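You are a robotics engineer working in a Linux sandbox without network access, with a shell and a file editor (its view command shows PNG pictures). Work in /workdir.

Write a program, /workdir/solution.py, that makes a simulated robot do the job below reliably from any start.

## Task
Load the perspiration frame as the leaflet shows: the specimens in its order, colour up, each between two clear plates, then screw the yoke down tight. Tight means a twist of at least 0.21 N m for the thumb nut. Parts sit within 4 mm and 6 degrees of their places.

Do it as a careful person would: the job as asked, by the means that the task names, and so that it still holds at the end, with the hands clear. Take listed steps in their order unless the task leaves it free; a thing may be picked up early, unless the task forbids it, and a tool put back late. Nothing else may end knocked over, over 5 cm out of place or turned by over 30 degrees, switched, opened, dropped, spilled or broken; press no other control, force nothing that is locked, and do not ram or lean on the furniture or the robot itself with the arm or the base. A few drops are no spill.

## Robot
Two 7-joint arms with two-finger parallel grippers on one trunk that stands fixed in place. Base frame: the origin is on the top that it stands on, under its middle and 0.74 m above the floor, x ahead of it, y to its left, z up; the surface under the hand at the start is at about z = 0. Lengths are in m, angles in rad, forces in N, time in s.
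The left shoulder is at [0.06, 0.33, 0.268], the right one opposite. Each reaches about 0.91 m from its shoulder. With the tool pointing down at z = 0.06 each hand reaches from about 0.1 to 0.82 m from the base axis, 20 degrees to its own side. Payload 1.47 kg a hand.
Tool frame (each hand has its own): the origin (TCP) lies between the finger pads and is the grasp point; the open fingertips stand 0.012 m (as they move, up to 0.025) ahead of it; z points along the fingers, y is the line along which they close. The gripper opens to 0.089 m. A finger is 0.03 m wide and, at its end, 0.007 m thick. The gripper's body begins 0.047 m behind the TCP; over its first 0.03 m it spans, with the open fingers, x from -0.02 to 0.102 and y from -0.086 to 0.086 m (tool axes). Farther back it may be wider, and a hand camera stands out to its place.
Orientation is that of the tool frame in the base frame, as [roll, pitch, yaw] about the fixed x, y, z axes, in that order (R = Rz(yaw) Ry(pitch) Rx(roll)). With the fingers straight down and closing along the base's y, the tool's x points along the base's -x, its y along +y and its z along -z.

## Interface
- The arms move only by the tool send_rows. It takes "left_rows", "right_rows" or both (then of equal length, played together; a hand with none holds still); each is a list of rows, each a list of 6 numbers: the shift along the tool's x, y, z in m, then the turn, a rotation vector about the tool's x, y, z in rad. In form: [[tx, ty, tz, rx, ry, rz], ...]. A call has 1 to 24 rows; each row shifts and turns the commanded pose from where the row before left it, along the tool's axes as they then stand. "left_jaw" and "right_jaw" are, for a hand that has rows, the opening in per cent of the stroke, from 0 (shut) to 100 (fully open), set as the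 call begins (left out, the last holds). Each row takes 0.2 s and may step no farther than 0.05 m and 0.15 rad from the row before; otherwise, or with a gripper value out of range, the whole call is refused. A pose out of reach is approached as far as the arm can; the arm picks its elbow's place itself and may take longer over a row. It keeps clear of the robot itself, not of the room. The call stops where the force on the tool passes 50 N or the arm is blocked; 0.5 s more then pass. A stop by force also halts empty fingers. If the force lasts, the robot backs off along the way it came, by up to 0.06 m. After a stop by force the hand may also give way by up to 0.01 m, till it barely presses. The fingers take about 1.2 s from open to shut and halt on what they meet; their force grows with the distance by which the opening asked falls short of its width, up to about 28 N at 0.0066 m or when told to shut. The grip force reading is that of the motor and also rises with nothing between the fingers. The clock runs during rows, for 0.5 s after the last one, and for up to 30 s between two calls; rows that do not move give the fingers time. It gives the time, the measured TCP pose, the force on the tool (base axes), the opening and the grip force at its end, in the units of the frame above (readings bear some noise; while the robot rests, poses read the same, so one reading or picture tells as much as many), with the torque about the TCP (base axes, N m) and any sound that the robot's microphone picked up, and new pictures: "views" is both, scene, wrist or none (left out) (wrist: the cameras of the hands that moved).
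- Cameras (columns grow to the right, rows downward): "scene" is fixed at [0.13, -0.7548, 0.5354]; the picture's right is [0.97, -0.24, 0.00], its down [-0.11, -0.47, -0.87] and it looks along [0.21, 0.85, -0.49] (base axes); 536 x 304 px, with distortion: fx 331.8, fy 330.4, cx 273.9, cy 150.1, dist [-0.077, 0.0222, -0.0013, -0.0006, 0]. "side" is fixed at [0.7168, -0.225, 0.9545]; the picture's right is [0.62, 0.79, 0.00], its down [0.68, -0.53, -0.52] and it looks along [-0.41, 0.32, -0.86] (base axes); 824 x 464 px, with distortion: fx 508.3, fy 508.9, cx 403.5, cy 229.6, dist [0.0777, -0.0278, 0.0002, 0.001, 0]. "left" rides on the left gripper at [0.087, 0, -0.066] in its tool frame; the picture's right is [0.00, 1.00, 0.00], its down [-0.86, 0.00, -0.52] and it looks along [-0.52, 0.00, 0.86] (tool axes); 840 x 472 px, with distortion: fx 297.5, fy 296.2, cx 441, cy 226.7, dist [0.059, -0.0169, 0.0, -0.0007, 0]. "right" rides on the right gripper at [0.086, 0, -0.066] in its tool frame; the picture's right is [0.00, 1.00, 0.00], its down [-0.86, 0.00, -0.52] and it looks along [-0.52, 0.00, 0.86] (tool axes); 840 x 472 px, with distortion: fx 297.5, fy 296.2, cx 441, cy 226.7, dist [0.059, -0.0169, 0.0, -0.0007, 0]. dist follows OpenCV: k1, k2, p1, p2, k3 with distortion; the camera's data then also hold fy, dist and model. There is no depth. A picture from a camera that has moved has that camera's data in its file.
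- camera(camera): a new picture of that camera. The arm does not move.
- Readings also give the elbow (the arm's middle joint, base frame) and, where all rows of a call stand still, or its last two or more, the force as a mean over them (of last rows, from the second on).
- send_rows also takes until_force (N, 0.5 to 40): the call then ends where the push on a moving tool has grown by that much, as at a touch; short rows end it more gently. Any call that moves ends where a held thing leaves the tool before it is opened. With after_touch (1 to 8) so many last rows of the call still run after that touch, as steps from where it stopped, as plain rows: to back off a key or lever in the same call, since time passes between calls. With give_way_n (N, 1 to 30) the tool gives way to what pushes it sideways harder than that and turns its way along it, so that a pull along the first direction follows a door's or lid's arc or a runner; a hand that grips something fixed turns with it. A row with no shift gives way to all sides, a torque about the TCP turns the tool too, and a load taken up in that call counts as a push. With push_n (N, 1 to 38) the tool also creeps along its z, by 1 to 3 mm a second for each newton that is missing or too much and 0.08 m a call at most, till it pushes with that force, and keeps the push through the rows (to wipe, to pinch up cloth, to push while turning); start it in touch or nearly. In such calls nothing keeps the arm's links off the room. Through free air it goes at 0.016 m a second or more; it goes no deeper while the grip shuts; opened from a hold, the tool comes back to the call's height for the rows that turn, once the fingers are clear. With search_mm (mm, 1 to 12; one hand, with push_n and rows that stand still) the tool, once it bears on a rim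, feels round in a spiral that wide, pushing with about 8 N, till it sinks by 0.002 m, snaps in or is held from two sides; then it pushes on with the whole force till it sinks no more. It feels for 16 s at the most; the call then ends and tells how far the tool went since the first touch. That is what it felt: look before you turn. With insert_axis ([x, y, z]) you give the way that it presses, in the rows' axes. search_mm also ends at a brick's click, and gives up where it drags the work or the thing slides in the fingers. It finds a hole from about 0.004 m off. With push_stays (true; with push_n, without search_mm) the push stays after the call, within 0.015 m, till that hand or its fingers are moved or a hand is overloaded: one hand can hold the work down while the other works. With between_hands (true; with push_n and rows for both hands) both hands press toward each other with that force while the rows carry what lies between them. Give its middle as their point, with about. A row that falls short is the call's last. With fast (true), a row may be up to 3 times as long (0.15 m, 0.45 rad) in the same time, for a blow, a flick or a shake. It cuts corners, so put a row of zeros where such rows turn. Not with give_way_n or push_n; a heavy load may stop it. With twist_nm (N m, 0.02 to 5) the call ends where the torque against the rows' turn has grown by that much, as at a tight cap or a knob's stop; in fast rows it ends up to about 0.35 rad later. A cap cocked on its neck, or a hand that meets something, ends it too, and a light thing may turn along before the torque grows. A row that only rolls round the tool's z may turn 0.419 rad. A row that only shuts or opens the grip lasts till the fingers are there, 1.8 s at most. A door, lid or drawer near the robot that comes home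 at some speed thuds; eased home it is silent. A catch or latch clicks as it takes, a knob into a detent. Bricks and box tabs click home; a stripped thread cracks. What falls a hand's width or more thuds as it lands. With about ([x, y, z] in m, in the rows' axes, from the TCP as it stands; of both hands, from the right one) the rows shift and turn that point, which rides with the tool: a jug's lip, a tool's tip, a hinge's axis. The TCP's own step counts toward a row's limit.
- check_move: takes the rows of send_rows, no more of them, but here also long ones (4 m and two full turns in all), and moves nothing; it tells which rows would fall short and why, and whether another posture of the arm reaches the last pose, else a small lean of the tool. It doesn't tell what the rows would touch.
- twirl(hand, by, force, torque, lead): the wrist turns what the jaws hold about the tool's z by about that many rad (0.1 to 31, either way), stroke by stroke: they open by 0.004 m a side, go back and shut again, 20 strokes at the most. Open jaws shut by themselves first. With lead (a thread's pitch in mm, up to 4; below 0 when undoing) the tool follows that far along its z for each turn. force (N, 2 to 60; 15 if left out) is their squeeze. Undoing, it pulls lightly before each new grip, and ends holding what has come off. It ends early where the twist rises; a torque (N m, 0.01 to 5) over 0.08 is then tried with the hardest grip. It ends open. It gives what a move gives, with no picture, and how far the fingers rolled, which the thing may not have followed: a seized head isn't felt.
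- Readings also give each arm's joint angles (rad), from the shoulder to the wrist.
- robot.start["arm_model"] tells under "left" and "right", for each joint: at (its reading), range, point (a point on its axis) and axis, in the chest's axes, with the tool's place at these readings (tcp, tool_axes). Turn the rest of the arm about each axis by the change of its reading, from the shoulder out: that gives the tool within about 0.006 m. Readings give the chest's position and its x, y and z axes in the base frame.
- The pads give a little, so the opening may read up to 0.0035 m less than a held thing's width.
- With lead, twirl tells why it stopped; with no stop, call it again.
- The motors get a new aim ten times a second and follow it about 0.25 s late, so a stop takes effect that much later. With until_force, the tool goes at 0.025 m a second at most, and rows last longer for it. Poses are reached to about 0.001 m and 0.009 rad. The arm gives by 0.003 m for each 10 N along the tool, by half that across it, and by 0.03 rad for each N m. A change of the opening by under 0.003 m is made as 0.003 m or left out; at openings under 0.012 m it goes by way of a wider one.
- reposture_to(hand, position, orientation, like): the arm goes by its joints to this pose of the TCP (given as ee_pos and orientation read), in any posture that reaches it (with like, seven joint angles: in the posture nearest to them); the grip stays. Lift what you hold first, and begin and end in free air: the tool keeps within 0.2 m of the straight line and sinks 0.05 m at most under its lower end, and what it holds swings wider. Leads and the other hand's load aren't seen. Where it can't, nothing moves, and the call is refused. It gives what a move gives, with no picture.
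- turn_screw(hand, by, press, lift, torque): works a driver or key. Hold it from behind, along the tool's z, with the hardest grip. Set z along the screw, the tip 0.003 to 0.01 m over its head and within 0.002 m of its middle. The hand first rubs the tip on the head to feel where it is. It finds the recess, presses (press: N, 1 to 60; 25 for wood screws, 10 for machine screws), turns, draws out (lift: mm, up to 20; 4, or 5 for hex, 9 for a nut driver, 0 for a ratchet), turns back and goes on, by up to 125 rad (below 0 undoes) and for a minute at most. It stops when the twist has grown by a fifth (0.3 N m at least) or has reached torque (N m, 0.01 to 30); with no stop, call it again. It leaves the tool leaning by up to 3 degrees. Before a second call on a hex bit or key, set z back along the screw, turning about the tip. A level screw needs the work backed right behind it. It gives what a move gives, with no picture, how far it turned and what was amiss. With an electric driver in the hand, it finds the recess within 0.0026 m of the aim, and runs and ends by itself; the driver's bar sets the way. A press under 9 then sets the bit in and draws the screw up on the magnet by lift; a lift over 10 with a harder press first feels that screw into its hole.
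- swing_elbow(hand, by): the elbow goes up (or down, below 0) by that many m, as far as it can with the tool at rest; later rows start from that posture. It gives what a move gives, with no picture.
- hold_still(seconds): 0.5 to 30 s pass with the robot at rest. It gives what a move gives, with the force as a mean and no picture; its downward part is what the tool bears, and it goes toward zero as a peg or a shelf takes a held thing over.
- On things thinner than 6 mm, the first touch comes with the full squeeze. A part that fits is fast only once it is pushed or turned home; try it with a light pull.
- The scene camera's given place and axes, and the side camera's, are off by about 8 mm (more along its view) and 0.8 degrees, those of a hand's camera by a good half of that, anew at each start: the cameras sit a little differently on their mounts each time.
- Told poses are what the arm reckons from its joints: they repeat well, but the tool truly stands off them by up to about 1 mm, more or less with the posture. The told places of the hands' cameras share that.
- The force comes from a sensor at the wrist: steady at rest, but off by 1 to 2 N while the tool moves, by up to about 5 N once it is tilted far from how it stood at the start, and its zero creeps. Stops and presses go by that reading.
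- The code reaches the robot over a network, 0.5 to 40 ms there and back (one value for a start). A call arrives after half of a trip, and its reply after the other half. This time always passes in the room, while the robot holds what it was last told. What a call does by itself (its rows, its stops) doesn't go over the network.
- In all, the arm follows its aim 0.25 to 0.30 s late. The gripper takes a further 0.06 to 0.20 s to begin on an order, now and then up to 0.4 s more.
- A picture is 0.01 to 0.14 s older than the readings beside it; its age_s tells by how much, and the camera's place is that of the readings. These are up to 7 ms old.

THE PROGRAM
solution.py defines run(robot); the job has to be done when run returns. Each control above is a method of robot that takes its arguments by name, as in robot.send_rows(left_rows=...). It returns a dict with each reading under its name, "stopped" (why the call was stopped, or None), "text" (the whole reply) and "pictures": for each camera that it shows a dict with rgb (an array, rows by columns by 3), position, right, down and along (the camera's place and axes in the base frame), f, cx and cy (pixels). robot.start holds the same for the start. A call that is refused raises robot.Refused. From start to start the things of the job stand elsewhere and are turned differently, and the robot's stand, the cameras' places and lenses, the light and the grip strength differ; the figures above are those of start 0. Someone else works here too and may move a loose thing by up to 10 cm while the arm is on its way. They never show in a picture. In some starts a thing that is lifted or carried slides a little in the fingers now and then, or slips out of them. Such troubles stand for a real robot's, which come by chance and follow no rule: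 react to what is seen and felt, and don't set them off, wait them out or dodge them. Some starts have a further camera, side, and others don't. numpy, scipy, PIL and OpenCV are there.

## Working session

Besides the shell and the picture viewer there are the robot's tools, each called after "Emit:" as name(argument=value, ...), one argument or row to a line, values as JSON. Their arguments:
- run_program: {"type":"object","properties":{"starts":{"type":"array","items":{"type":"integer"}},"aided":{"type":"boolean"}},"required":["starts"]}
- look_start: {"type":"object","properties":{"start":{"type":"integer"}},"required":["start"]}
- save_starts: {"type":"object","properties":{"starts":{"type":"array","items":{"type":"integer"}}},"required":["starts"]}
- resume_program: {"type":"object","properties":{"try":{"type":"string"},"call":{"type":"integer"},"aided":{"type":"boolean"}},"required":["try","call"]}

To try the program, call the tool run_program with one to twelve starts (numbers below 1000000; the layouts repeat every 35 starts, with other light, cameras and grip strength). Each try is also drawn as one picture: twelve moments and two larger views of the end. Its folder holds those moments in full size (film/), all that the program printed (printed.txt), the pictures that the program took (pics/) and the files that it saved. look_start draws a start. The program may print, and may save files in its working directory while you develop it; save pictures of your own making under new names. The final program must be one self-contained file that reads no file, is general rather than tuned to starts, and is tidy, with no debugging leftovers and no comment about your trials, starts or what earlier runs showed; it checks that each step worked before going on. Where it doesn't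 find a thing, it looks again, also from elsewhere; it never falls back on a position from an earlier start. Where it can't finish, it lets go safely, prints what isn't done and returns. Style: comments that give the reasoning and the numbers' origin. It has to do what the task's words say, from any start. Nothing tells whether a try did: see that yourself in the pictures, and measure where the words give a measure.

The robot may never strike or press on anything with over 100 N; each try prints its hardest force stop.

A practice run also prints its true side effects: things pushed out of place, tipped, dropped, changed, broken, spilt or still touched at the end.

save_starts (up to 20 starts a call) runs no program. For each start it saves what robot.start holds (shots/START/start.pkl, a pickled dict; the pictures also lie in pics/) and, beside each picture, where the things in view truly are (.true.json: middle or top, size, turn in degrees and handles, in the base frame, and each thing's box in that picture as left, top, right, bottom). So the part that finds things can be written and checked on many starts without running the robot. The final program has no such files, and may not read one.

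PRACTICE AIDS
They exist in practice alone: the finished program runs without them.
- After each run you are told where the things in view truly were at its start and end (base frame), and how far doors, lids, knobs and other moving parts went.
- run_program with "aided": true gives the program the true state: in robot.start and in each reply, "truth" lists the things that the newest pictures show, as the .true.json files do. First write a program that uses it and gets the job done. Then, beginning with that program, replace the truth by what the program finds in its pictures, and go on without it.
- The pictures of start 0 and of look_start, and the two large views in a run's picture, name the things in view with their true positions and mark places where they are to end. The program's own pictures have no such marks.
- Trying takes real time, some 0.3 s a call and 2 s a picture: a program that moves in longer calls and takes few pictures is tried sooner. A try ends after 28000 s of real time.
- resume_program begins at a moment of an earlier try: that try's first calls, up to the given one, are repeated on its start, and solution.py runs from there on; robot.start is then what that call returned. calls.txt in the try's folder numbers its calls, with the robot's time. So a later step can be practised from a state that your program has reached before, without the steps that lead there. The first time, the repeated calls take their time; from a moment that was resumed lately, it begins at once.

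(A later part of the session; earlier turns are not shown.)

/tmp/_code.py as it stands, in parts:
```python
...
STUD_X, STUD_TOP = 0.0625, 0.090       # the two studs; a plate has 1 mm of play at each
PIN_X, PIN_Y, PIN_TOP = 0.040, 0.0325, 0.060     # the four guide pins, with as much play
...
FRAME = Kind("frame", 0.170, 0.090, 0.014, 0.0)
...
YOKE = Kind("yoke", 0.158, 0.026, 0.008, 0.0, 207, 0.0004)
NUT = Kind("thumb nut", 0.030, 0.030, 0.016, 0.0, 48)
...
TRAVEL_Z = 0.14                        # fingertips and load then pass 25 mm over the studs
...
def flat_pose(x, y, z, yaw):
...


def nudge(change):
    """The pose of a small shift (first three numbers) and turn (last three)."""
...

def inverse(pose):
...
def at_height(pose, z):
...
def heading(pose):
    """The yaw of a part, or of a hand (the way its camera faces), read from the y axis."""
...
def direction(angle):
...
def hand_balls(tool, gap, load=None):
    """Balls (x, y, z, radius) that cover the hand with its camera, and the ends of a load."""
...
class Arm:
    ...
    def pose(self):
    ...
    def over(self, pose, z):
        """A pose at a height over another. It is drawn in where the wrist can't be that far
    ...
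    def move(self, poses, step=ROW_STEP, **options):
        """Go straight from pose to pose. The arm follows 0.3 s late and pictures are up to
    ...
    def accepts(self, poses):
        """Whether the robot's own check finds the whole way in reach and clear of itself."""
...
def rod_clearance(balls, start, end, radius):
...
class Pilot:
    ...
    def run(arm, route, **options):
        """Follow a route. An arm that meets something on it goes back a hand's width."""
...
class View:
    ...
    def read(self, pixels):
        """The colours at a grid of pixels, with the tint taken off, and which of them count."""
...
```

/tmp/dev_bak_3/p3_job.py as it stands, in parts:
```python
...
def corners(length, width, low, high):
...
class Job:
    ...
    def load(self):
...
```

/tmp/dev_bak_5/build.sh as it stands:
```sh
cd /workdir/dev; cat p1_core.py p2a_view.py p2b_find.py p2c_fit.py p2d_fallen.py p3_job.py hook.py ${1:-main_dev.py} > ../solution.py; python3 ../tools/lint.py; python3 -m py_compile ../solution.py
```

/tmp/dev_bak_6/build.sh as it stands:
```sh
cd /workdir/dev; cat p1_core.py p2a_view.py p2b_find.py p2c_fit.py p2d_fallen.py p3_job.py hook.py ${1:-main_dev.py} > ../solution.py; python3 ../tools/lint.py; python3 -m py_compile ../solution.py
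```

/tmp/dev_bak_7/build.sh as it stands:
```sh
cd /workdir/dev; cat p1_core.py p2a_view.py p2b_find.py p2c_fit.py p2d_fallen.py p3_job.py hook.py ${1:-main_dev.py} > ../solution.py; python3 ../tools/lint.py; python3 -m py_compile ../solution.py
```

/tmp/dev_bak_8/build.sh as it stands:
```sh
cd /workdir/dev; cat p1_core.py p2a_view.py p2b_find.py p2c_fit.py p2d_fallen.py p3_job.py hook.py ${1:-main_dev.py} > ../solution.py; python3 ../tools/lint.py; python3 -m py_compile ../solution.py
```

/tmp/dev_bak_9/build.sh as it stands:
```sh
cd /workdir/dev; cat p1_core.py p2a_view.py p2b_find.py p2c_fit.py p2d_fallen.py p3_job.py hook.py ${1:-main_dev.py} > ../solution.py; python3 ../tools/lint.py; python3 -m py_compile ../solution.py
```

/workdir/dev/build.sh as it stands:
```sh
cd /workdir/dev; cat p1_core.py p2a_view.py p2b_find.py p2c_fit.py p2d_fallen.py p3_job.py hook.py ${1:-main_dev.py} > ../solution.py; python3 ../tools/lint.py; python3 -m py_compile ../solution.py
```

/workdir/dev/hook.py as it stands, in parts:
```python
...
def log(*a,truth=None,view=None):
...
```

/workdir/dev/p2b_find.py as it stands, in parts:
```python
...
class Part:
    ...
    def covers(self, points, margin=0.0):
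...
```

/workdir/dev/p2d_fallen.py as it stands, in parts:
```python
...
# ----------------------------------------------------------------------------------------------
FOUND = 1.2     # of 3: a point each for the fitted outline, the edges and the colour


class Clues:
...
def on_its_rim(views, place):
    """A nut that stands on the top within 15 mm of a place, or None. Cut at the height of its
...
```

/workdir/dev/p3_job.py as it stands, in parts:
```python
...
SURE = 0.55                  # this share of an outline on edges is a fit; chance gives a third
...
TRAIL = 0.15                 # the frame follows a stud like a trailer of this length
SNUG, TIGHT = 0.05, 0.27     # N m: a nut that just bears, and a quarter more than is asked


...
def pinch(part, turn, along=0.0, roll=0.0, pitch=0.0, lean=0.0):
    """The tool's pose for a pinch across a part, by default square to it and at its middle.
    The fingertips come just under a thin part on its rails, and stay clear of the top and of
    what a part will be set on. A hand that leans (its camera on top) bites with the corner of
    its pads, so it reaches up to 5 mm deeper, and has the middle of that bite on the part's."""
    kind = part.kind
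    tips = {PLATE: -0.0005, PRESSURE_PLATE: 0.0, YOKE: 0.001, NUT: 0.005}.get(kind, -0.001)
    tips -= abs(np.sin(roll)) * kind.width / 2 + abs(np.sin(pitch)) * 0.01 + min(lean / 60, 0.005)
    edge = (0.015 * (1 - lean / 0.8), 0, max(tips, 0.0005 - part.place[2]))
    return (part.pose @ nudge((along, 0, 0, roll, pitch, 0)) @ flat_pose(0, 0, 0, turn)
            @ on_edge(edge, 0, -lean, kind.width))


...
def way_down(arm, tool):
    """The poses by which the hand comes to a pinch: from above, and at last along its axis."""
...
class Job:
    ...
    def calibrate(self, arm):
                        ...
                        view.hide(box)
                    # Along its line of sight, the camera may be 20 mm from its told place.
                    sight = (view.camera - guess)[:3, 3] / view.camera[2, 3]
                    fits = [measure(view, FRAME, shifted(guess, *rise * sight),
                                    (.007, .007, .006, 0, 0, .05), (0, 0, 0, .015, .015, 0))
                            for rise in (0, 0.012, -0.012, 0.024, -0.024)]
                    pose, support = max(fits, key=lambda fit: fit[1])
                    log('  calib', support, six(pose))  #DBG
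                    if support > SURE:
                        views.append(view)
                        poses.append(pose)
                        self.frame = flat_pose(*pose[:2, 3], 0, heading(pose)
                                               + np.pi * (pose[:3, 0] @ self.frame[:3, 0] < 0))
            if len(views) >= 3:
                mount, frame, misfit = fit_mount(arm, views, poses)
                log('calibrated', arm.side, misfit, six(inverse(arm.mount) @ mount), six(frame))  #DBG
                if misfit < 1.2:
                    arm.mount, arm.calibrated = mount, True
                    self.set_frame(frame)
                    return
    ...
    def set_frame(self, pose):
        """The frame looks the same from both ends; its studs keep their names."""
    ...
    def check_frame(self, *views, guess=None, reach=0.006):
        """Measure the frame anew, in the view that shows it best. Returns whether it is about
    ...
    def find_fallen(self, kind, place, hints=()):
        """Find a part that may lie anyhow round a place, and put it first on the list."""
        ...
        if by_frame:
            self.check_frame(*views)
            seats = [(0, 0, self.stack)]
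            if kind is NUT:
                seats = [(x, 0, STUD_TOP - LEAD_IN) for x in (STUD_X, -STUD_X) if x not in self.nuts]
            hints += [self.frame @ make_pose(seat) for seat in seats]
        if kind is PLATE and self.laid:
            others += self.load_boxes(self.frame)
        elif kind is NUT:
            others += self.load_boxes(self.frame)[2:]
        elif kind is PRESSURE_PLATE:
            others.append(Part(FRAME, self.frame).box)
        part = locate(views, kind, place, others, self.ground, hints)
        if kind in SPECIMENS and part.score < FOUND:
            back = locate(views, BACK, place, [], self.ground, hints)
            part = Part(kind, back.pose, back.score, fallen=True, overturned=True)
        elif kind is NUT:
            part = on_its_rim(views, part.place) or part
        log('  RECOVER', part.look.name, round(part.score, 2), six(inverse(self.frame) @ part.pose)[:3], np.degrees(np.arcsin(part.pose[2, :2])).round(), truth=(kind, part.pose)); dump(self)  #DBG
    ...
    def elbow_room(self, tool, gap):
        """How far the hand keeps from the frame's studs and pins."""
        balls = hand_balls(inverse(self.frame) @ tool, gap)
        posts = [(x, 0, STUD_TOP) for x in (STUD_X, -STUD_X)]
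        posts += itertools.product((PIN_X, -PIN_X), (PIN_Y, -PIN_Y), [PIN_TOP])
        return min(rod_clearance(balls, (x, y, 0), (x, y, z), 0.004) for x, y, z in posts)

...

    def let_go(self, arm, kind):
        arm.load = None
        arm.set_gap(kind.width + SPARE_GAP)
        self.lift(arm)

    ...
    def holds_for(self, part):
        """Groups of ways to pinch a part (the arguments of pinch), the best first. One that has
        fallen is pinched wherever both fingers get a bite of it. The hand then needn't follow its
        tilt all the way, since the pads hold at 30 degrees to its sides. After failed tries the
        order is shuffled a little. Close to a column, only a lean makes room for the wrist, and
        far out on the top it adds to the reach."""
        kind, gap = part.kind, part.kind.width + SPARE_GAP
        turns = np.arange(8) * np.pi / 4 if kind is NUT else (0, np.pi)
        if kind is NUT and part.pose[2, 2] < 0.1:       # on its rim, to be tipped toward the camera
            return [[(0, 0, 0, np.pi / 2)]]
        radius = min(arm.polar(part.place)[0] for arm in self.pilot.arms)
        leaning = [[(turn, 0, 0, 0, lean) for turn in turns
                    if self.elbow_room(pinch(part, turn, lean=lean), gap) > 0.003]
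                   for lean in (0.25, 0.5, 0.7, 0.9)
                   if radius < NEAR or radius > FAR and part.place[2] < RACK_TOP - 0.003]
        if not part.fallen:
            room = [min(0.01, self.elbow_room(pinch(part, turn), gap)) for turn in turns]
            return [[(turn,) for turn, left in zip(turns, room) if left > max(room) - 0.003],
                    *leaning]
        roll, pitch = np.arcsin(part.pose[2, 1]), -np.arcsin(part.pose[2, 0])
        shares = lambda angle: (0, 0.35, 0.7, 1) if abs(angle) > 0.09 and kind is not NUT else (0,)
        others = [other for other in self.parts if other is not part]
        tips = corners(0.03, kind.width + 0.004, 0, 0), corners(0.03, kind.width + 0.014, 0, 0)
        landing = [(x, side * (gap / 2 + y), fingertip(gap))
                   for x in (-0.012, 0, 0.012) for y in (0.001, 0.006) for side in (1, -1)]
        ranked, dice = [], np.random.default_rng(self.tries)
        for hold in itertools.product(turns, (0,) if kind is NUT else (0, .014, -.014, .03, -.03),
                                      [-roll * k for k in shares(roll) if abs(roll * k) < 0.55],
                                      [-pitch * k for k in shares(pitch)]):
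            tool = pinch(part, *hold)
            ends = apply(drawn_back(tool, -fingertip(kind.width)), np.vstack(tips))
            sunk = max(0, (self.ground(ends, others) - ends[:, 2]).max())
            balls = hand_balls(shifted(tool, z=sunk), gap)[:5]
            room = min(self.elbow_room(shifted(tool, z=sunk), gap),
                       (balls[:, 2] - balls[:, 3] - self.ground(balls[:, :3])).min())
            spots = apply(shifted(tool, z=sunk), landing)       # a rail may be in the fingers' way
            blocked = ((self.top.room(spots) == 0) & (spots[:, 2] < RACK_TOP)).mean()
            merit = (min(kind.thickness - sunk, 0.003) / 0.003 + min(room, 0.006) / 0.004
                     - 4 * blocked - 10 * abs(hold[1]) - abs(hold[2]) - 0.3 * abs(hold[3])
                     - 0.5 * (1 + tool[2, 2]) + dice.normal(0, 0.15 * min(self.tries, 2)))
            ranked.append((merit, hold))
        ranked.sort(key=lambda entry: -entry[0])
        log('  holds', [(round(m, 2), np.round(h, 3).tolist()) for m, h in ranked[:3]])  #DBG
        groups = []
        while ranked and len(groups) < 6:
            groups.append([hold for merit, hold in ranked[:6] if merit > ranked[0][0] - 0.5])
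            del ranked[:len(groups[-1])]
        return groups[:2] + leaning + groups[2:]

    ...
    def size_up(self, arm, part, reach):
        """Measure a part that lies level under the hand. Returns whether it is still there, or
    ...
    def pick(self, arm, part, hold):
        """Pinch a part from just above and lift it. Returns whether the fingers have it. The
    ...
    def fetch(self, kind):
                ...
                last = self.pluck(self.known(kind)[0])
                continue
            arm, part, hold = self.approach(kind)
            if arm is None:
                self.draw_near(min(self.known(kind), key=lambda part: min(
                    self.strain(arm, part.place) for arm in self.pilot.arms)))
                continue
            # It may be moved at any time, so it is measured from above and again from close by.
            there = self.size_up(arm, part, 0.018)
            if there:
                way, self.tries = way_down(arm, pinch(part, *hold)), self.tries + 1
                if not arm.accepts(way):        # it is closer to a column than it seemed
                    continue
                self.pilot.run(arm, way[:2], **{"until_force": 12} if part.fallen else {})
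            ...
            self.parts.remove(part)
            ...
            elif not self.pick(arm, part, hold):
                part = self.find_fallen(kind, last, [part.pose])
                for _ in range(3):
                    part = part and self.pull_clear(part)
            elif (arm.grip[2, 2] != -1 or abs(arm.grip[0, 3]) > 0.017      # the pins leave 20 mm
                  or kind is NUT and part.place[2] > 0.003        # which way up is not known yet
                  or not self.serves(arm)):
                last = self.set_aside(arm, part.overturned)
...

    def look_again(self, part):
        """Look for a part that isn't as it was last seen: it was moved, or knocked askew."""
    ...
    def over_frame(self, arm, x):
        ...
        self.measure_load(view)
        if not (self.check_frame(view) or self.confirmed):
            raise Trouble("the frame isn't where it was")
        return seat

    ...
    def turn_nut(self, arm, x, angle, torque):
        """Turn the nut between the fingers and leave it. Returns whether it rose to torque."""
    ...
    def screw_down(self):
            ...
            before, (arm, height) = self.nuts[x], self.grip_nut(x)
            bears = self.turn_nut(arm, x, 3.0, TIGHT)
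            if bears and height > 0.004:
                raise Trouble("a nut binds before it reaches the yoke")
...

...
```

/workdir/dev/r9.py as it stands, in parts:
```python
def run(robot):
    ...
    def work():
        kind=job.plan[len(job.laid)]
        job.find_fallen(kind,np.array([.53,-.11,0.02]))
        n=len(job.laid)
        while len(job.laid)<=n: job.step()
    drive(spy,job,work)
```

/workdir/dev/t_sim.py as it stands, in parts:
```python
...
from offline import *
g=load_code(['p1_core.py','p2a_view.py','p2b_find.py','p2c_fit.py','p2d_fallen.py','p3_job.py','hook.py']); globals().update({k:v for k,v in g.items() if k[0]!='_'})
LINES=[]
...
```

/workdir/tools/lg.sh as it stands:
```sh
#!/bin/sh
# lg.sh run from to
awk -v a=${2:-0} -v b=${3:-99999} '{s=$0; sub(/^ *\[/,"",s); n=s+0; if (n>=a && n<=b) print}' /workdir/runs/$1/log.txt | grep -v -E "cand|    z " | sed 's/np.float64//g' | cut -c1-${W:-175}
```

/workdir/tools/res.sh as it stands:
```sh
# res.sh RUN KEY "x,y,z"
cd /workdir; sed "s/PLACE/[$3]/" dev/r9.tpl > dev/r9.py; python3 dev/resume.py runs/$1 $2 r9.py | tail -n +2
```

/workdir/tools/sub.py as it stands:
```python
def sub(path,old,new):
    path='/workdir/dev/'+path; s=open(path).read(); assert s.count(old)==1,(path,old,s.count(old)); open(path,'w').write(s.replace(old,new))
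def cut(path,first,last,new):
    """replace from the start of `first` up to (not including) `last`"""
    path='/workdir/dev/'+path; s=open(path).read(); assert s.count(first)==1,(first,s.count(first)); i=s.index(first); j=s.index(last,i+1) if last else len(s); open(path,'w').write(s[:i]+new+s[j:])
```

View /workdir/view/a.png

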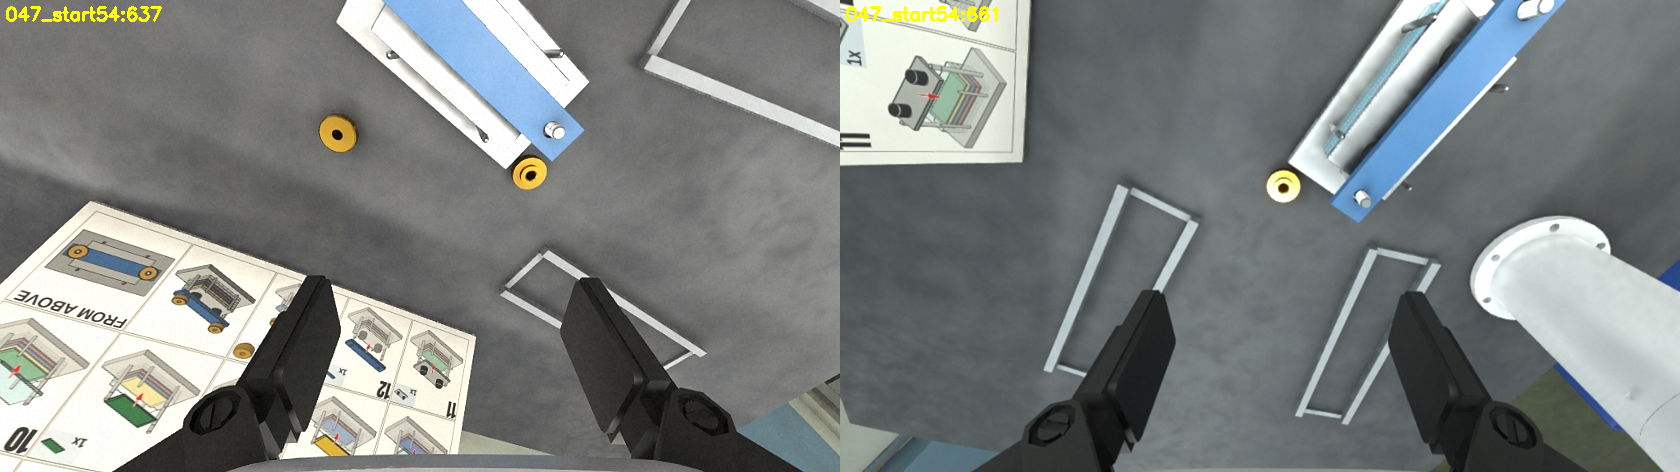

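```bash
cd /workdir; python3 - <<'EOF'
import pickle,glob,re,numpy as np
for d in sorted(glob.glob('/workdir/runs/04[057]_*')):
    try: L=pickle.load(open(d+'/log.pkl','rb'))
    except Exception as e: continue
    f=[r['state'][r['cam']+'_finger_force'] for r in L if r['tag']=='over_frame']
    t=open(d+'/log.txt').read()
    n=len(re.findall(r'twirl -?0.0625 0.27',t)); c=re.findall(r'twirl -?0.0625 0.27 \w+ \S+ \d+ (\S+)',t)
    print(d[-11:],np.round(np.median(f),1) if f else None,n,c[-2:],end=' | ')
EOF
echo; grep -h -B9 "RECOVER rim" runs/*/log.txt | grep -E "cand|rim" | awk '/rim/{print best, $0; best=""; m=0; next} {s=$3+$4; if (s>m){m=s; best=$3" "$4" "$(NF-1)" "$NF}}' | cut -c1-100 | tail -32 | paste - - 
```

```text
40_start102 19.2 19 ['39.0', '44.0'] | 040_start22 18.1 13 ['38.6', '49.2'] | 040_start39 26.2 0 [] | 040_start73 None 0 [] | 040_start85 27.2 8 ['39.7', '40.2'] | 040_start91 27.3 11 ['38.6', '38.4'] | 040_start94 None 0 [] | 040_start96 21.4 8 ['40.2', '40.9'] | 040_start98 27.2 18 ['39.2', '38.9'] | 040_start99 27.5 14 ['38.3', '38.5'] | 045_start36 21.6 15 ['49.2', '49.9'] | 045_start37 21.3 14 ['39.7', '38.4'] | 045_start39 26.5 8 ['39.4', '40.2'] | 045_start40 27.3 0 [] | 045_start41 24.2 0 [] | 045_start42 27.2 0 [] | 045_start43 23.3 12 ['38.7', '40.2'] | 045_start44 17.9 9 ['40.2', '42.0'] | 045_start46 20.9 9 ['38.5', '39.1'] | 045_start73 20.9 14 ['38.3', '38.5'] | 045_start80 21.9 11 ['38.7', '38.9'] | 045_start94 27.6 7 ['38.7', '38.6'] | 47_start105 19.6 22 ['47.0', '41.3'] | 047_start40 27.4 12 ['38.5', '40.5'] | 047_start41 24.2 7 ['38.7', '39.5'] | 047_start47 21.9 16 ['39.3', '40.2'] | 047_start48 24.5 14 ['38.8', '38.3'] | 047_start49 21.6 7 ['38.6', '38.6'] | 047_start50 27.3 7 ['39.0', '39.1'] | 047_start51 27.3 8 ['38.8', '40.4']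 | 047_start52 27.3 8 ['40.5', '40.4'] | 047_start53 19.4 68 ['110.2', '110.6'] | 047_start54 18.8 0 [] | 047_start55 27.3 7 ['38.3', '39.4'] | 
0.32 1.37 3.38 -1.47] [160]   RECOVER rim 542 [21.81 32.18]	0.34 1.61 -1. ] [92]   RECOVER rim 519 [20.78 32.97]
0.36 1.37 -6.66 -14.32] [292]   RECOVER rim 523 [20.58 32.97]	0.88 1.92 0.43 -0.49] [97]   RECOVER rim 642 [28.9  32.04]
0.33 1.41 [21.78 0.01] [180]   RECOVER rim 502 [19.98 32.6 ]	0.9 1.29 [-0.08 -0.95] [205]   RECOVER rim 290 [35.69 37.01]
0.98 1.23 [-0.57 1.64] [1204]   RECOVER rim 490 [35.4  39.27]	0.93 1.61 [2.45 1.15] [664]   RECOVER rim 495 [32.1  33.99]
0.89 1.6 0.16 -2.11] [713]   RECOVER rim 438 [32.3  33.33]	0.84 1.56 [0.55 1.93] [661]   RECOVER rim 436 [20.2 29.2]
```

```bash
cd /workdir; for r in 047_start105 047_start49 047_start54 045_start44; do grep -B3 "NOTE the frame isn't" runs/$r/log.txt | cut -c1-200; done; for r in 047_start40 047_start48; do grep -B4 -A1 "falls short" runs/$r/log.txt | cut -c1-200; done
```

```text
[643]   low False [ 0.1 -0.2  0.2  0.1  0.3 -0. ]
[650]   aim 1.0 [ 0.7  0.5  0.  -0.   0.  -0. ] 1.0 [ 0.6  0.5  0.   0.   0.1 -0. ] | true [ 0.6 -0.8] foot -0.3 yaw 75.4 tilt 0
[650]   frame 0.0 [-0.1  0.8 -0.4 -0.2] | true [ 0.8 -1. ] foot 0.3 yaw 0.4 tilt 0
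[650]   NOTE the frame isn't where it was
[618]   low False [-0.   0.1  2.3 -0.2 -0.2  0. ]
[623]   aim 1.0 [ 0.   0.4 -0.5 -0.   0.1 -0. ] 1.0 [ 0.2  0.4 -0.7 -0.1  0.2 -0. ] | true [ 1.  -0.9] foot -0.5 yaw -84.5 tilt 1
[623]   frame 0.48 [-0.3 -1.6  0.5  0.1] | true [0.5 2.2] foot 0.0 yaw -0.4 tilt 0
[623]   NOTE the frame isn't where it was
[579]   low False [ 0.3 -0.3  0.1 -0.1  0.4 -0.4]
[584]   aim 1.0 [-0.2  0.4  0.  -0.  -0.   0. ] 1.0 [-0.2  0.4  0.  -0.  -0.1  0. ] | true [ 0.7 -0.6] foot -0.1 yaw -74.7 tilt 0
[584]   frame 0.5 [-0.1 -0.1 -0.2 -0. ] | true [-0.4  0.4] foot 0.4 yaw 0.9 tilt 0
[584]   NOTE the frame isn't where it was
[514]   low False [ 0.   0.2 -0.4  0.2  0.1  0.2]
[520]   aim 1.0 [0.5 0.1 0.2 0.  0.  0. ] 1.0 [0.2 0.1 0.5 0.1 0.3 0. ] | true [-0.2  0.2] foot 0.5 yaw 11.6 tilt 0
[520]   frame 0.53 [ 0.2  4.1 -0.1 -0.1] | true [ 0.1 -3.1] foot 0.4 yaw 0.2 tilt 0
[520]   NOTE the frame isn't where it was
[333]   size clear plate [0.85] [-5.5  4.1 -1.2  0.3  0.5 -3.3] | true [-0.9  0.7] foot 1.2 yaw 0.3 tilt 0
[336]   size clear plate [0.88] [-0.1  0.1 -0.5 -0.1  0.1 -0.1] | true [-0.8  0.5] foot 0.5 yaw 0.3 tilt 0
[338]   low False [ 0.3 -0.2 -0.2  0.2 -0.1  0.1]
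[340]   reposture right [ 1.1  -0.72  0.02  2.65  0.02  1.22 -1.97] inf 0.0
[341]   NOTE the right hand falls short
[347]   NOTE set aside [232.5  35.9   4.5] 0.0244
  [261] reposture right [ 0.2   0.43  1.3   1.92 -0.66  1.21  2.02] [0.232, 0.389, 1.243, 1.925, -0.618, 1.189, 1.991]
[264]   size clear plate [0.94] [-0.7  2.   0.5  0.2 -0.3 -0. ] | true [1.3 1. ] foot -0.5 yaw 0.5 tilt 0
[267]   size clear plate [0.88] [ 0.4  0.1  0.8  0.1  0.3 -0. ] | true [0.8 0.9] foot -0.8 yaw 0.5 tilt 0
[269]   low False [-0.3  0.  -0.4  0.1 -0.1 -0. ]
[271]   NOTE the right hand falls short
[279]   reposture right [ 1.09 -0.73  0.12  2.65  0.09  1.22 -2.46] inf 1.4
```

```bash
cd /workdir; cat runs/04[057]_*/log.txt | python3 -c "
import sys,re,numpy as np
R=[];prev=''
for l in sys.stdin:
    m=re.match(r'\[\d+\]   frame (\S+) \[(.*?)\] \| true \[(.*?)\]',l)
    if m:
        c=np.array(m[2].split(),float);t=np.array(m[3].split(),float)
        R.append((float(m[1]),np.hypot(*c[:2]),np.hypot(*t),'aim' in prev))
    prev=l
R=np.array(R)
for a,b in((0,.55),(.55,.65),(.65,.75),(.75,.85),(.85,1.01)):
    S=R[(R[:,0]>=a)&(R[:,0]<b)]; print(a,b,len(S),int(S[:,3].sum()),'corr',np.sort(S[:,1])[-4:].round(1),'err',np.sort(S[:,2])[-4:].round(1))
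"; for n in $(seq 338 342); do grep "^$n " runs/047_start40/trace.txt | cut -c1-200; done;  for n in $(seq 269 272); do grep "^$n " runs/047_start48/trace.txt | cut -c1-200; done
```

```text
0 0.55 51 5 corr [ 8.7  8.7 11.8 12.4] err [8.  8.1 8.3 8.4]
0.55 0.65 26 5 corr [ 4.8  5.   7.4 10.9] err [4.3 4.6 5.3 8. ]
0.65 0.75 21 0 corr [2.1 2.9 3.1 3.1] err [2.4 2.6 3.4 3.7]
0.75 0.85 20 0 corr [3.  3.  3.2 4.1] err [3.4 3.5 3.6 3.9]
0.85 1.01 783 391 corr [5.4 5.6 5.9 7.2] err [3.1 3.1 3.3 3.5]
338 send r 10 {'until_force': 3.5} t459.9 [218.5 305.2  31.9] [ 0.1 -0.2 -0.1] gap 71.7 [ 1.46  0.96 -0.34  1.21  0.57  1.14 -2.11] 
339 send r 1 {'right_jaw': 56.242573955132215} t461.7 [218.5 305.2  32.1] [-0.1  0.   0. ] gap 57.9 [ 1.46  0.96 -0.34  1.21  0.57  1.14 -2.11] 
340 send r 5 {} t463.8 [258.5 298.6 139.9] [-0.1 -0.2 -0.3] gap 57.9 [ 1.2   0.83 -0.02  1.07  0.26  1.33 -1.97] 
341 send r 5 {} t473.3 [258.4 298.3 142.3] [-0.3 -0.4 -0.4] gap 57.9 [ 1.2   0.83 -0.02  1.07  0.26  1.33 -1.97] 
342 send r 4 {} t474.6 [287.5 294.1 142. ] [ 0.  -0.3 -0.2] gap 57.9 [ 1.15  0.88 -0.02  0.99  0.25  1.37 -2.  ] 
269 send r 9 {'until_force': 3.5} t390.1 [231.7 292.8  33.1] [-0.3 -0.1  0.2] gap 72.0 [ 0.72  1.06  0.89  1.35 -0.85  1.12  1.85] 
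270 send r 1 {'right_jaw': 56.24288688469238} t391.4 [231.7 292.9  33.2] [-0.4 -0.3  0.5] gap 58.0 [ 0.72  1.06  0.89  1.35 -0.85  1.12  1.85] 
271 send r 24 {'until_force': 12} t395.5 [231.7 293.  116.4] [-0.1 -0.1 -0.5] gap 58.0 [ 0.64  1.07  1.15  1.29 -0.95  1.36  1.88] 
272 send r 7 {'until_force': 12} t396.3 [231.7 293.  116.5] [ 0.   0.  -0.4] gap 58.0 [ 0.64  1.07  1.15  1.29 -0.95  1.36  1.88] 
```

```bash
cd /workdir; cat > /tmp/e3.py <<'EOF'
from sub import *
cut('p3_job.py','''        """How far the hand keeps from the frame's studs and pins."""''','''    def let_go(self, arm, kind):''','''        """How far the hand keeps from the frame's pins and studs, and what is on the studs."""
        balls = hand_balls(inverse(self.frame) @ tool, gap)
        rods = [((x, y, 0), (x, y, PIN_TOP), 0.004) for x in (PIN_X, -PIN_X) for y in (PIN_Y, -PIN_Y)]
        rods += [((x, 0, 0), (x, 0, STUD_TOP), NUT.width / 2 if x in self.nuts else 0.004)
                 for x in (STUD_X, -STUD_X)]
        if YOKE in self.laid:
            rods.append(((-0.07, 0, self.stack - 0.01), (0.07, 0, self.stack - 0.01), 0.012))
        return min(rod_clearance(balls, *rod) for rod in rods)

    def lift(self, arm, z=TRAVEL_Z):
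        """Bring a hand up: straight out of the frame, and slowly where a part may rub on its
        posts. At the top it draws still farther off a shoulder, to have room to turn."""
        frame, place, z = Part(FRAME, self.frame), arm.pose[:3, 3], max(z, arm.pose[2, 3])
        straight = at_height(arm.target, z if frame.covers(place) else min(z, place[2] + 0.03))
        way = [straight, arm.over(straight, z)]
        if arm.load and frame.covers(place, 0.085) and not arm.move(way, step=0.005, until_force=12):
            way = way[1:]
        self.pilot.run(arm, way + [arm.over(way[-1], z)])

''')
sub('p3_job.py','''    return (part.pose @ nudge((along, 0, 0, roll, pitch, 0)) @ flat_pose(0, 0, 0, turn)
''','''    return (part.pose @ nudge((*along * direction(turn), 0, roll, pitch, 0)) @ flat_pose(0, 0, 0, turn)
''')
sub('p3_job.py','''        elif kind is NUT:
            part = on_its_rim(views, part.place) or part
''','''        elif kind is NUT:           # it is round, so it is taken square to the frame
            part.pose = part.pose @ flat_pose(0, 0, 0, heading(self.frame) - heading(part.pose))
            part = part.score < LIES and on_its_rim(views, part.place) or part
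''')
sub('p2d_fallen.py','''FOUND = 1.2     # of 3: a point each for the fitted outline, the edges and the colour
''','''FOUND = 1.2     # of 3: a point each for the fitted outline, the edges and the colour
LIES = 2.1      # a nut on its rim gets less, since its outline doesn't fit
''')
sub('p3_job.py','''corners(0.03, kind.width + 0.014, 0, 0)
''','''corners(0.036, kind.width + 0.014, 0, 0)
''')
sub('p3_job.py','''        for hold in itertools.product(turns, (0,) if kind is NUT else (0, .014, -.014, .03, -.03),
                                      [-roll * k for k in shares(roll) if abs(roll * k) < 0.55],
                                      [-pitch * k for k in shares(pitch)]):
''','''        beside_frame = part.lies_flat and Part(FRAME, self.frame).covers(part.place, 0.06)
        for hold in itertools.product(turns, (0, .006, -.006) if kind is NUT else
                                      (0, .014, -.014, .03, -.03),
                                      [-roll * k for k in shares(roll) if abs(roll * k) < 0.55],
                                      [-pitch * k for k in shares(pitch)],
                                      (0, 0.5)[:1 + beside_frame]):
''')
sub('p3_job.py','''            merit = (min(kind.thickness - sunk, 0.003) / 0.003 + min(room, 0.006) / 0.004
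                     - 4 * blocked - 10 * abs(hold[1]) - abs(hold[2]) - 0.3 * abs(hold[3])
                     - 0.5 * (1 + tool[2, 2]) + dice.normal(0, 0.15 * min(self.tries, 2)))
''','''            bite = min(kind.thickness, 0.006) - sunk
            merit = (min(bite, 0.003) / 0.003 + min(room, 0.006) / 0.004 - 4 * blocked
                     - np.abs(hold[1:]) @ (1.2 / kind.length, 1, 0.3, 1.2) - 0.5 * (1 + tool[2, 2])
                     + dice.normal(0, 0.15 * min(self.tries, 2)))
''')
sub('p3_job.py','''        order is shuffled a little. Close to a column, only a lean makes room for the wrist, and
        far out on the top it adds to the reach."""''','''        order is shuffled a little. Close to a column or the frame, only a lean makes room for the
        wrist, and far out on the top it adds to the reach."""''')
cut('p3_job.py','''            there = self.size_up(arm, part, 0.018)
''','''                part = self.find_fallen(kind, last, [part.pose])
                for _ in range(3):''','''            there, hindered = self.size_up(arm, part, 0.018), None
            if there:
                way, self.tries = way_down(arm, pinch(part, *hold)), self.tries + 1
                if not arm.accepts(way):        # it is closer to a column than it seemed
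                    continue
                hindered = arm.move(way[:2], until_force=12)
                there = hindered or self.size_up(arm, part, 0.005)
            self.parts.remove(part)
            last = part.place
            if hindered or not there:
                self.lift(arm)
            if not there:
                self.look_again(part)
            elif hindered or not self.pick(arm, part, hold):
''')
sub('p3_job.py','''            elif (arm.grip[2, 2] != -1 or abs(arm.grip[0, 3]) > 0.017      # the pins leave 20 mm
                  or kind is NUT and part.place[2] > 0.003        # which way up is not known yet
''','''            elif (arm.grip[2, 2] != -1 or abs(hold[1]) > 0.017      # the pins leave 20 mm
                  or kind is NUT and (hold[1] or part.place[2] > 0.003)     # which way up, then?
''')
sub('p3_job.py','''            return [[(turn,) for turn, left''','''            return [[(turn, 0) for turn, left''')
sub('p3_job.py','''        if support > SURE:
            self.set_frame(frame)
        return support > SURE
''','''        sure = support > SURE + 0.1     # its load has edges that run close to its own
        if sure:
            self.set_frame(frame)
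        return sure
''')
sub('p3_job.py','''        if not (self.check_frame(view) or self.confirmed):
            raise''','''        # From over a stud, little of the frame shows. A nut that misses does no harm, though.
        if not (self.check_frame(view) or self.confirmed or nut):
            raise''')
sub('p3_job.py','''            bears = self.turn_nut(arm, x, 3.0, TIGHT)
''','''            # Two turns past the yoke, it can only be weak fingers that slide round the nut.
            bears = self.turn_nut(arm, x, 3.0, np.interp(before - free_run, (12, 18), TIGHT))
''')
sub('p3_job.py','''SNUG, TIGHT = 0.05, 0.27     # N m: a nut that just bears, and a quarter more than is asked
''','''SNUG = 0.05                  # N m, for a nut that just bears
TIGHT = 0.27, 0.23           # a quarter more than is asked; a tenth more if the grip is weak
''')
sub('p3_job.py','''            # Two turns past the yoke, it can only be weak fingers that slide round the nut.
''','''            # Over a turn past the yoke, it can only be weak fingers that slide round the nut.
''')
EOF
PYTHONPATH=tools python3 /tmp/e3.py; grep -n "class Part" -A42 dev/p2b_find.py; python3 - <<'EOF'
import pickle
print(list(pickle.load(open('/workdir/runs/047_start54/states.pkl','rb')))[-6:])
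EOF
```

```text
23:class Part:
24-    kind: Kind
25-    pose: np.ndarray
26-    score: float = 0.0
27-    fallen: bool = False        # then it may lie at any height, and tilted
28-    overturned: bool = False    # a specimen with its colour down, or a nut on its head
29-
30-    @property
31-    def look(self):
32-        return (UPTURNED_NUT if self.kind is NUT else BACK) if self.overturned else self.kind
33-
34-    @property
35-    def place(self):
36-        return self.pose[:3, 3]
37-
38-    @property
39-    def lies_flat(self):
40-        return self.place[2] < 0.003 and self.pose[2, 2] > np.cos(0.06)
41-
42-    @property
43-    def box(self):
44-        top = BOSS_TOP if self.kind is PRESSURE_PLATE else self.kind.thickness
45-        return apply(self.pose, corners(self.kind.length + 0.004, self.kind.width + 0.004,
46-                                        0, top + 0.002))
47-
48-    def covers(self, points, margin=0.0):
49-        within = np.abs(apply(inverse(self.pose), points))[..., :2]
50-        return (within < np.array([self.kind.length, self.kind.width]) / 2 + margin).all(-1)
51-
52-
53-CELL = 0.0025      # of a plan view: about two pixels, seen from the height of the survey
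54-
55-
56-def outline_scores(field, free, sizes):
57-    """For each size of rectangle and each cell of a plan view: how much of the outline shows
58-    as an edge that rises inward, at the best of the turns tried, and that turn."""
59-    side = len(field)
60-    middle = ((side - 1) / 2, (side - 1) / 2)
61-    field = cv2.GaussianBlur(field, (0, 0), 0.7)
62-    free = cv2.erode(free.astype(np.float32), np.ones((3, 3)))
63-    best = {size: (np.zeros_like(field), np.zeros_like(field)) for size in sizes}
64-    for degrees in np.arange(0, 90, 3.75):
65-        spin = cv2.getRotationMatrix2D(middle, degrees, 1)
[541, 571, 625, 637, 661, 699]
```

```bash
cd /workdir; cat > /tmp/e4.py <<'EOF'
from sub import *
sub('p3_job.py','''        if arm.load and frame.covers(place, 0.085) and not arm.move(way, step=0.005, until_force=12):
            way = way[1:]
''','''        if arm.load and frame.covers(place, 0.085):
            arm.move(way, step=0.005, until_force=12)
            way = [at_height(arm.target, z)]
''')
sub('p3_job.py','''        elif kind is NUT:           # it is round, so it is taken square to the frame
            part.pose = part.pose @ flat_pose(0, 0, 0, heading(self.frame) - heading(part.pose))
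''','''        elif kind is NUT:
            if part.pose[2, 2] > np.cos(0.35):      # so small a disc shows its tilt no better
                part.pose = flat_pose(*part.place, heading(self.frame))
''')
sub('p3_job.py','''            elif (arm.grip[2, 2] != -1 or abs(hold[1]) > 0.017      # the pins leave 20 mm
                  or kind is NUT and (hold[1] or part.place[2] > 0.003)     # which way up, then?
''','''            elif (arm.grip[2, 2] != -1 or abs(hold[1]) > kind.length / 6    # the pins leave 20 mm
                  or kind is NUT and part.place[2] > 0.003        # which way up is not known yet
''')
EOF
PYTHONPATH=tools python3 /tmp/e4.py; sed -i 's/^        n=len(job.laid)$/        n=len(job.laid)+len(job.nuts)/; s/while len(job.laid)<=n: job.step()/while len(job.laid)+len(job.nuts)<=n: job.step()/; s/kind=job.plan\[len(job.laid)\]/kind=(job.plan+[NUT])[len(job.laid)]/' dev/r9.tpl; sh tools/res.sh 047_start54 637 0.34,0.34,0
```

```text
(no output)
```

Emit:
resume_program(
  try="047_start54",
  call=637,
  aided=true,
)

```text
start 54: the program ran to its end; ended at 1121 s after 117 calls; force stops 0; side effects: none; picture: runs/048_start54/film.png
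truly, at the start (base frame, m): frame base middle [0.284, 0.243, 0.045], turned 77.0 degrees; acrylic plate middle [0.192, 0.411, 0.015], turned 7.0 degrees; webbing specimen middle [0.22, -0.052, 0.013], turned -15.0 degrees; acrylic plate middle [0.181, 0.501, 0.015], turned 7.0 degrees; webbing specimen middle [0.258, 0.089, 0.013], turned -15.0 degrees; acrylic plate middle [0.169, 0.59, 0.015], turned 7.0 degrees; webbing specimen middle [0.201, -0.122, 0.013], turned -15.0 degrees; acrylic plate middle [0.465, 0.535, 0.015], turned -9.0 degrees; webbing specimen middle [0.239, 0.019, 0.013], turned -15.0 degrees; acrylic plate middle [0.48, 0.624, 0.015], turned -9.0 degrees; pressure plate middle [0.45, 0.446, 0.023], turned -9.0 degrees; yoke bar middle [0.437, -0.05, 0.004], turned 104.0 degrees; thumb nut middle [0.467, 0.356, 0.008], turned 16.0 degrees; thumb nut middle [0.382, 0.172, 0.008], turned -94.0 degrees; leaflet middle [0.649, 0.191, 0.133], turned -92.0 degrees; plate rest middle [0.465, 0.535, 0.006], turned -99.0 degrees
truly, at the end (base frame, m): frame base middle [0.284, 0.243, 0.045], turned 77.0 degrees; acrylic plate middle [0.285, 0.243, 0.038], turned -103.0 degrees; webbing specimen middle [0.284, 0.243, 0.02], turned 77.0 degrees; acrylic plate middle [0.285, 0.244, 0.031], turned -104.0 degrees; webbing specimen middle [0.285, 0.242, 0.027], turned 77.0 degrees; acrylic plate middle [0.284, 0.242, 0.024], turned -103.0 degrees; webbing specimen middle [0.286, 0.244, 0.035], turned 76.0 degrees; acrylic plate middle [0.285, 0.242, 0.016], turned 77.0 degrees; webbing specimen middle [0.285, 0.243, 0.042], turned 77.0 degrees; acrylic plate middle [0.285, 0.243, 0.046], turned -104.0 degrees; pressure plate middle [0.285, 0.244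, 0.059], turned -103.0 degrees; yoke bar middle [0.285, 0.243, 0.074], turned 76.0 degrees; thumb nut middle [0.299, 0.304, 0.094], turned 157.0 degrees; thumb nut middle [0.382, 0.172, 0.008], turned -94.0 degrees; plate rest middle [0.465, 0.535, 0.006], turned -99.0 degrees; plate rest middle [0.181, 0.501, 0.006], turned -83.0 degrees
DONE
real 119
```

```bash
cd /workdir; W=170 tools/lg.sh 048_start54 | grep -v -E "calib " | head -50
```

```text
[13]   frame 1.0 [-1.4  1.3 -0.1  0.2] | true [ 0.6 -1.2] foot 0.4 yaw 0.8 tilt 0
[13]   RECOVER thumb nut 2.8 [106.8 -34.8  -2.2] [0. 0.] | true [-0.  0.] foot 2.5 yaw 77.8 tilt 180
[13] LAY nut
[13]   holds [((2.31), [0.0, 0.006, -0.0, 0.0, 0.0]), ((2.29), [3.142, -0.006, -0.0, 0.0, 0.0]), ((1.96), [0.0, 0.0, -0.0, 0.0, 0.5])]
[16]   size thumb nut [0.85 0.69] [ 0.6 -0.3  0.3 -0.  -0.7  0. ] | true [-0.5  0.3] foot 2.3 yaw 77.8 tilt 180
[19]   size thumb nut [0.52 0.86] [-0.1 -0.4  0.7  0.1  1.9  0. ] | true [-0.7  0.8] foot -0.7 yaw 77.8 tilt 180
[23]   low False [ 0.1  0.2  2.  -0.   0.2 -0. ]
[32]   NOTE set aside [379.7 250.2  -0.2] 0.0275
[34]   holds [((2.5), [0.0, 0.0, -0.0, -0.0, 0.0]), ((2.5), [5.498, 0.0, -0.0, -0.0, 0.0]), ((2.4), [1.571, 0.0, -0.0, -0.0, 0.0])]
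[41]   size thumb nut [0.8  0.73] [-1.5  0.5  0.1 -0.   0.6 -0. ] | true [ 1.1 -0.3] foot -0.1 yaw 76.4 tilt 180
[44]   size thumb nut [0.55 0.71] [ 1.8  0.3  1.3 -0.1 -1.4  0. ] | true [-0.4 -0.6] foot -1.3 yaw 76.4 tilt 180
[48]   low False [ 0.2 -0.1  2.1 -0.  -0.1  0.1]
[58]   NOTE set aside [ 477.8 -253.4   -0.1] 0.0275
[64]   NOTE turn over [ 489.3 -260.1   26.8  -33.1 -123.5  -16.5] [-1.1 -0.1 -0.4] [-0.34  0.9   0.38  1.51  0.14  1.59 -2.65]
[65]   NOTE gap 28.8 [-0.7 -2.4 -0.6]
[69]   NOTE stand 28.8 [-2.5 -0.4 -4. ] [ 0.14  0.14  0.13  2.58 -1.55  0.39 -0.89]
[72]   NOTE turn over [ 486.7 -258.6   32.8  -33.1 -123.5  -16.5] [-0.2  0.4 -0.1] [-0.36  0.88  0.41  1.54  0.13  1.59 -2.62]
[73]   NOTE gap 28.8 [-0.5 -2.1 -1. ]
[77]   NOTE stand 28.8 [-1.4 -0.5 -2.6] [ 0.12  0.15  0.16  2.58 -1.58  0.41 -0.85]
[89]   RECOVER thumb nut 2.22 [-434.2 -299.5   -0.5] [0. 0.] | true [1.5 0.1] foot 0.9 yaw -2.2 tilt 0
[89]   holds [((2.5), [0.0, 0.0, -0.0, 0.0, 0.0]), ((2.5), [0.785, 0.0, -0.0, 0.0, 0.0]), ((2.5), [1.571, 0.0, -0.0, 0.0, 0.0])]
[92]   size thumb nut [0.98 0.53] [ 0.5  0.2 -0.1 -0.3 -0.4 -0. ] | true [ 1.  -0.2] foot 1.0 yaw -2.2 tilt 0
[95]   size thumb nut [1.  0.3] [-0.1 -0.3  0.  -0.4 -0.5 -0. ] | true [1.1 0.1] foot -0.0 yaw -2.2 tilt 0
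[99]   low False [ 0.2 -0.4  1.4  0.1  0.   0.1]
[105]   aim 1.0 [ 0.6  0.6  0.2 -0.  -0.   0. ] 1.0 [ 0.5  0.6  0.3  0.  -0.1 -0. ] | true [-0.6  0.1] foot -0.2 yaw 43.3 tilt 0
[105]   frame 1.0 [ 0.6 -0.8  0.4 -0.2] | true [ 0.  -0.3] foot 0.0 yaw 1.0 tilt 0
[109]   nut give_way_n [-0.04  0.56 -3.97] | true [-0.2 -0.4] foot -0.0 yaw 43.7 tilt 0
[110]   twirl 0.0625 0.05 False 2.007 2 2.0
```

```bash
cd /workdir; cat runs/0[34]*/log.txt | python3 -c "
import sys,re,numpy as np
R=[];last=-99
for l in sys.stdin:
    m=re.match(r'\[(\d+)\]   size thumb nut \[(\S+)\s+(\S+?)\s*\].*tilt (\d+)',l)
    if m:
        n=int(m[1]); R.append((float(m[2]),float(m[3]),int(m[4]),0<n-last<=3)); last=n
R=np.array(R)
for close in (0,1):
  for t in (0,180):
    S=R[(abs(R[:,2]-t)<20)&(R[:,3]==close)]; d=np.sort(S[:,0]-S[:,1]); print('close',close,'tilt',t,len(S),d[:7].round(2),d[-7:].round(2))
"
```

```text
close 0 tilt 0 86 [0.   0.   0.17 0.32 0.33 0.33 0.34] [0.57 0.57 0.61 0.64 0.66 0.75 0.78]
close 0 tilt 180 5 [0.07 0.09 0.13 0.16 0.17] [0.07 0.09 0.13 0.16 0.17]
close 1 tilt 0 81 [0.   0.19 0.44 0.45 0.46 0.47 0.48] [0.73 0.74 0.75 0.76 0.76 0.82 0.84]
close 1 tilt 180 5 [-0.34 -0.34 -0.26 -0.16 -0.14] [-0.34 -0.34 -0.26 -0.16 -0.14]
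```

```bash
cd /workdir; sh dev/build.sh
```

```text
(no output)
```

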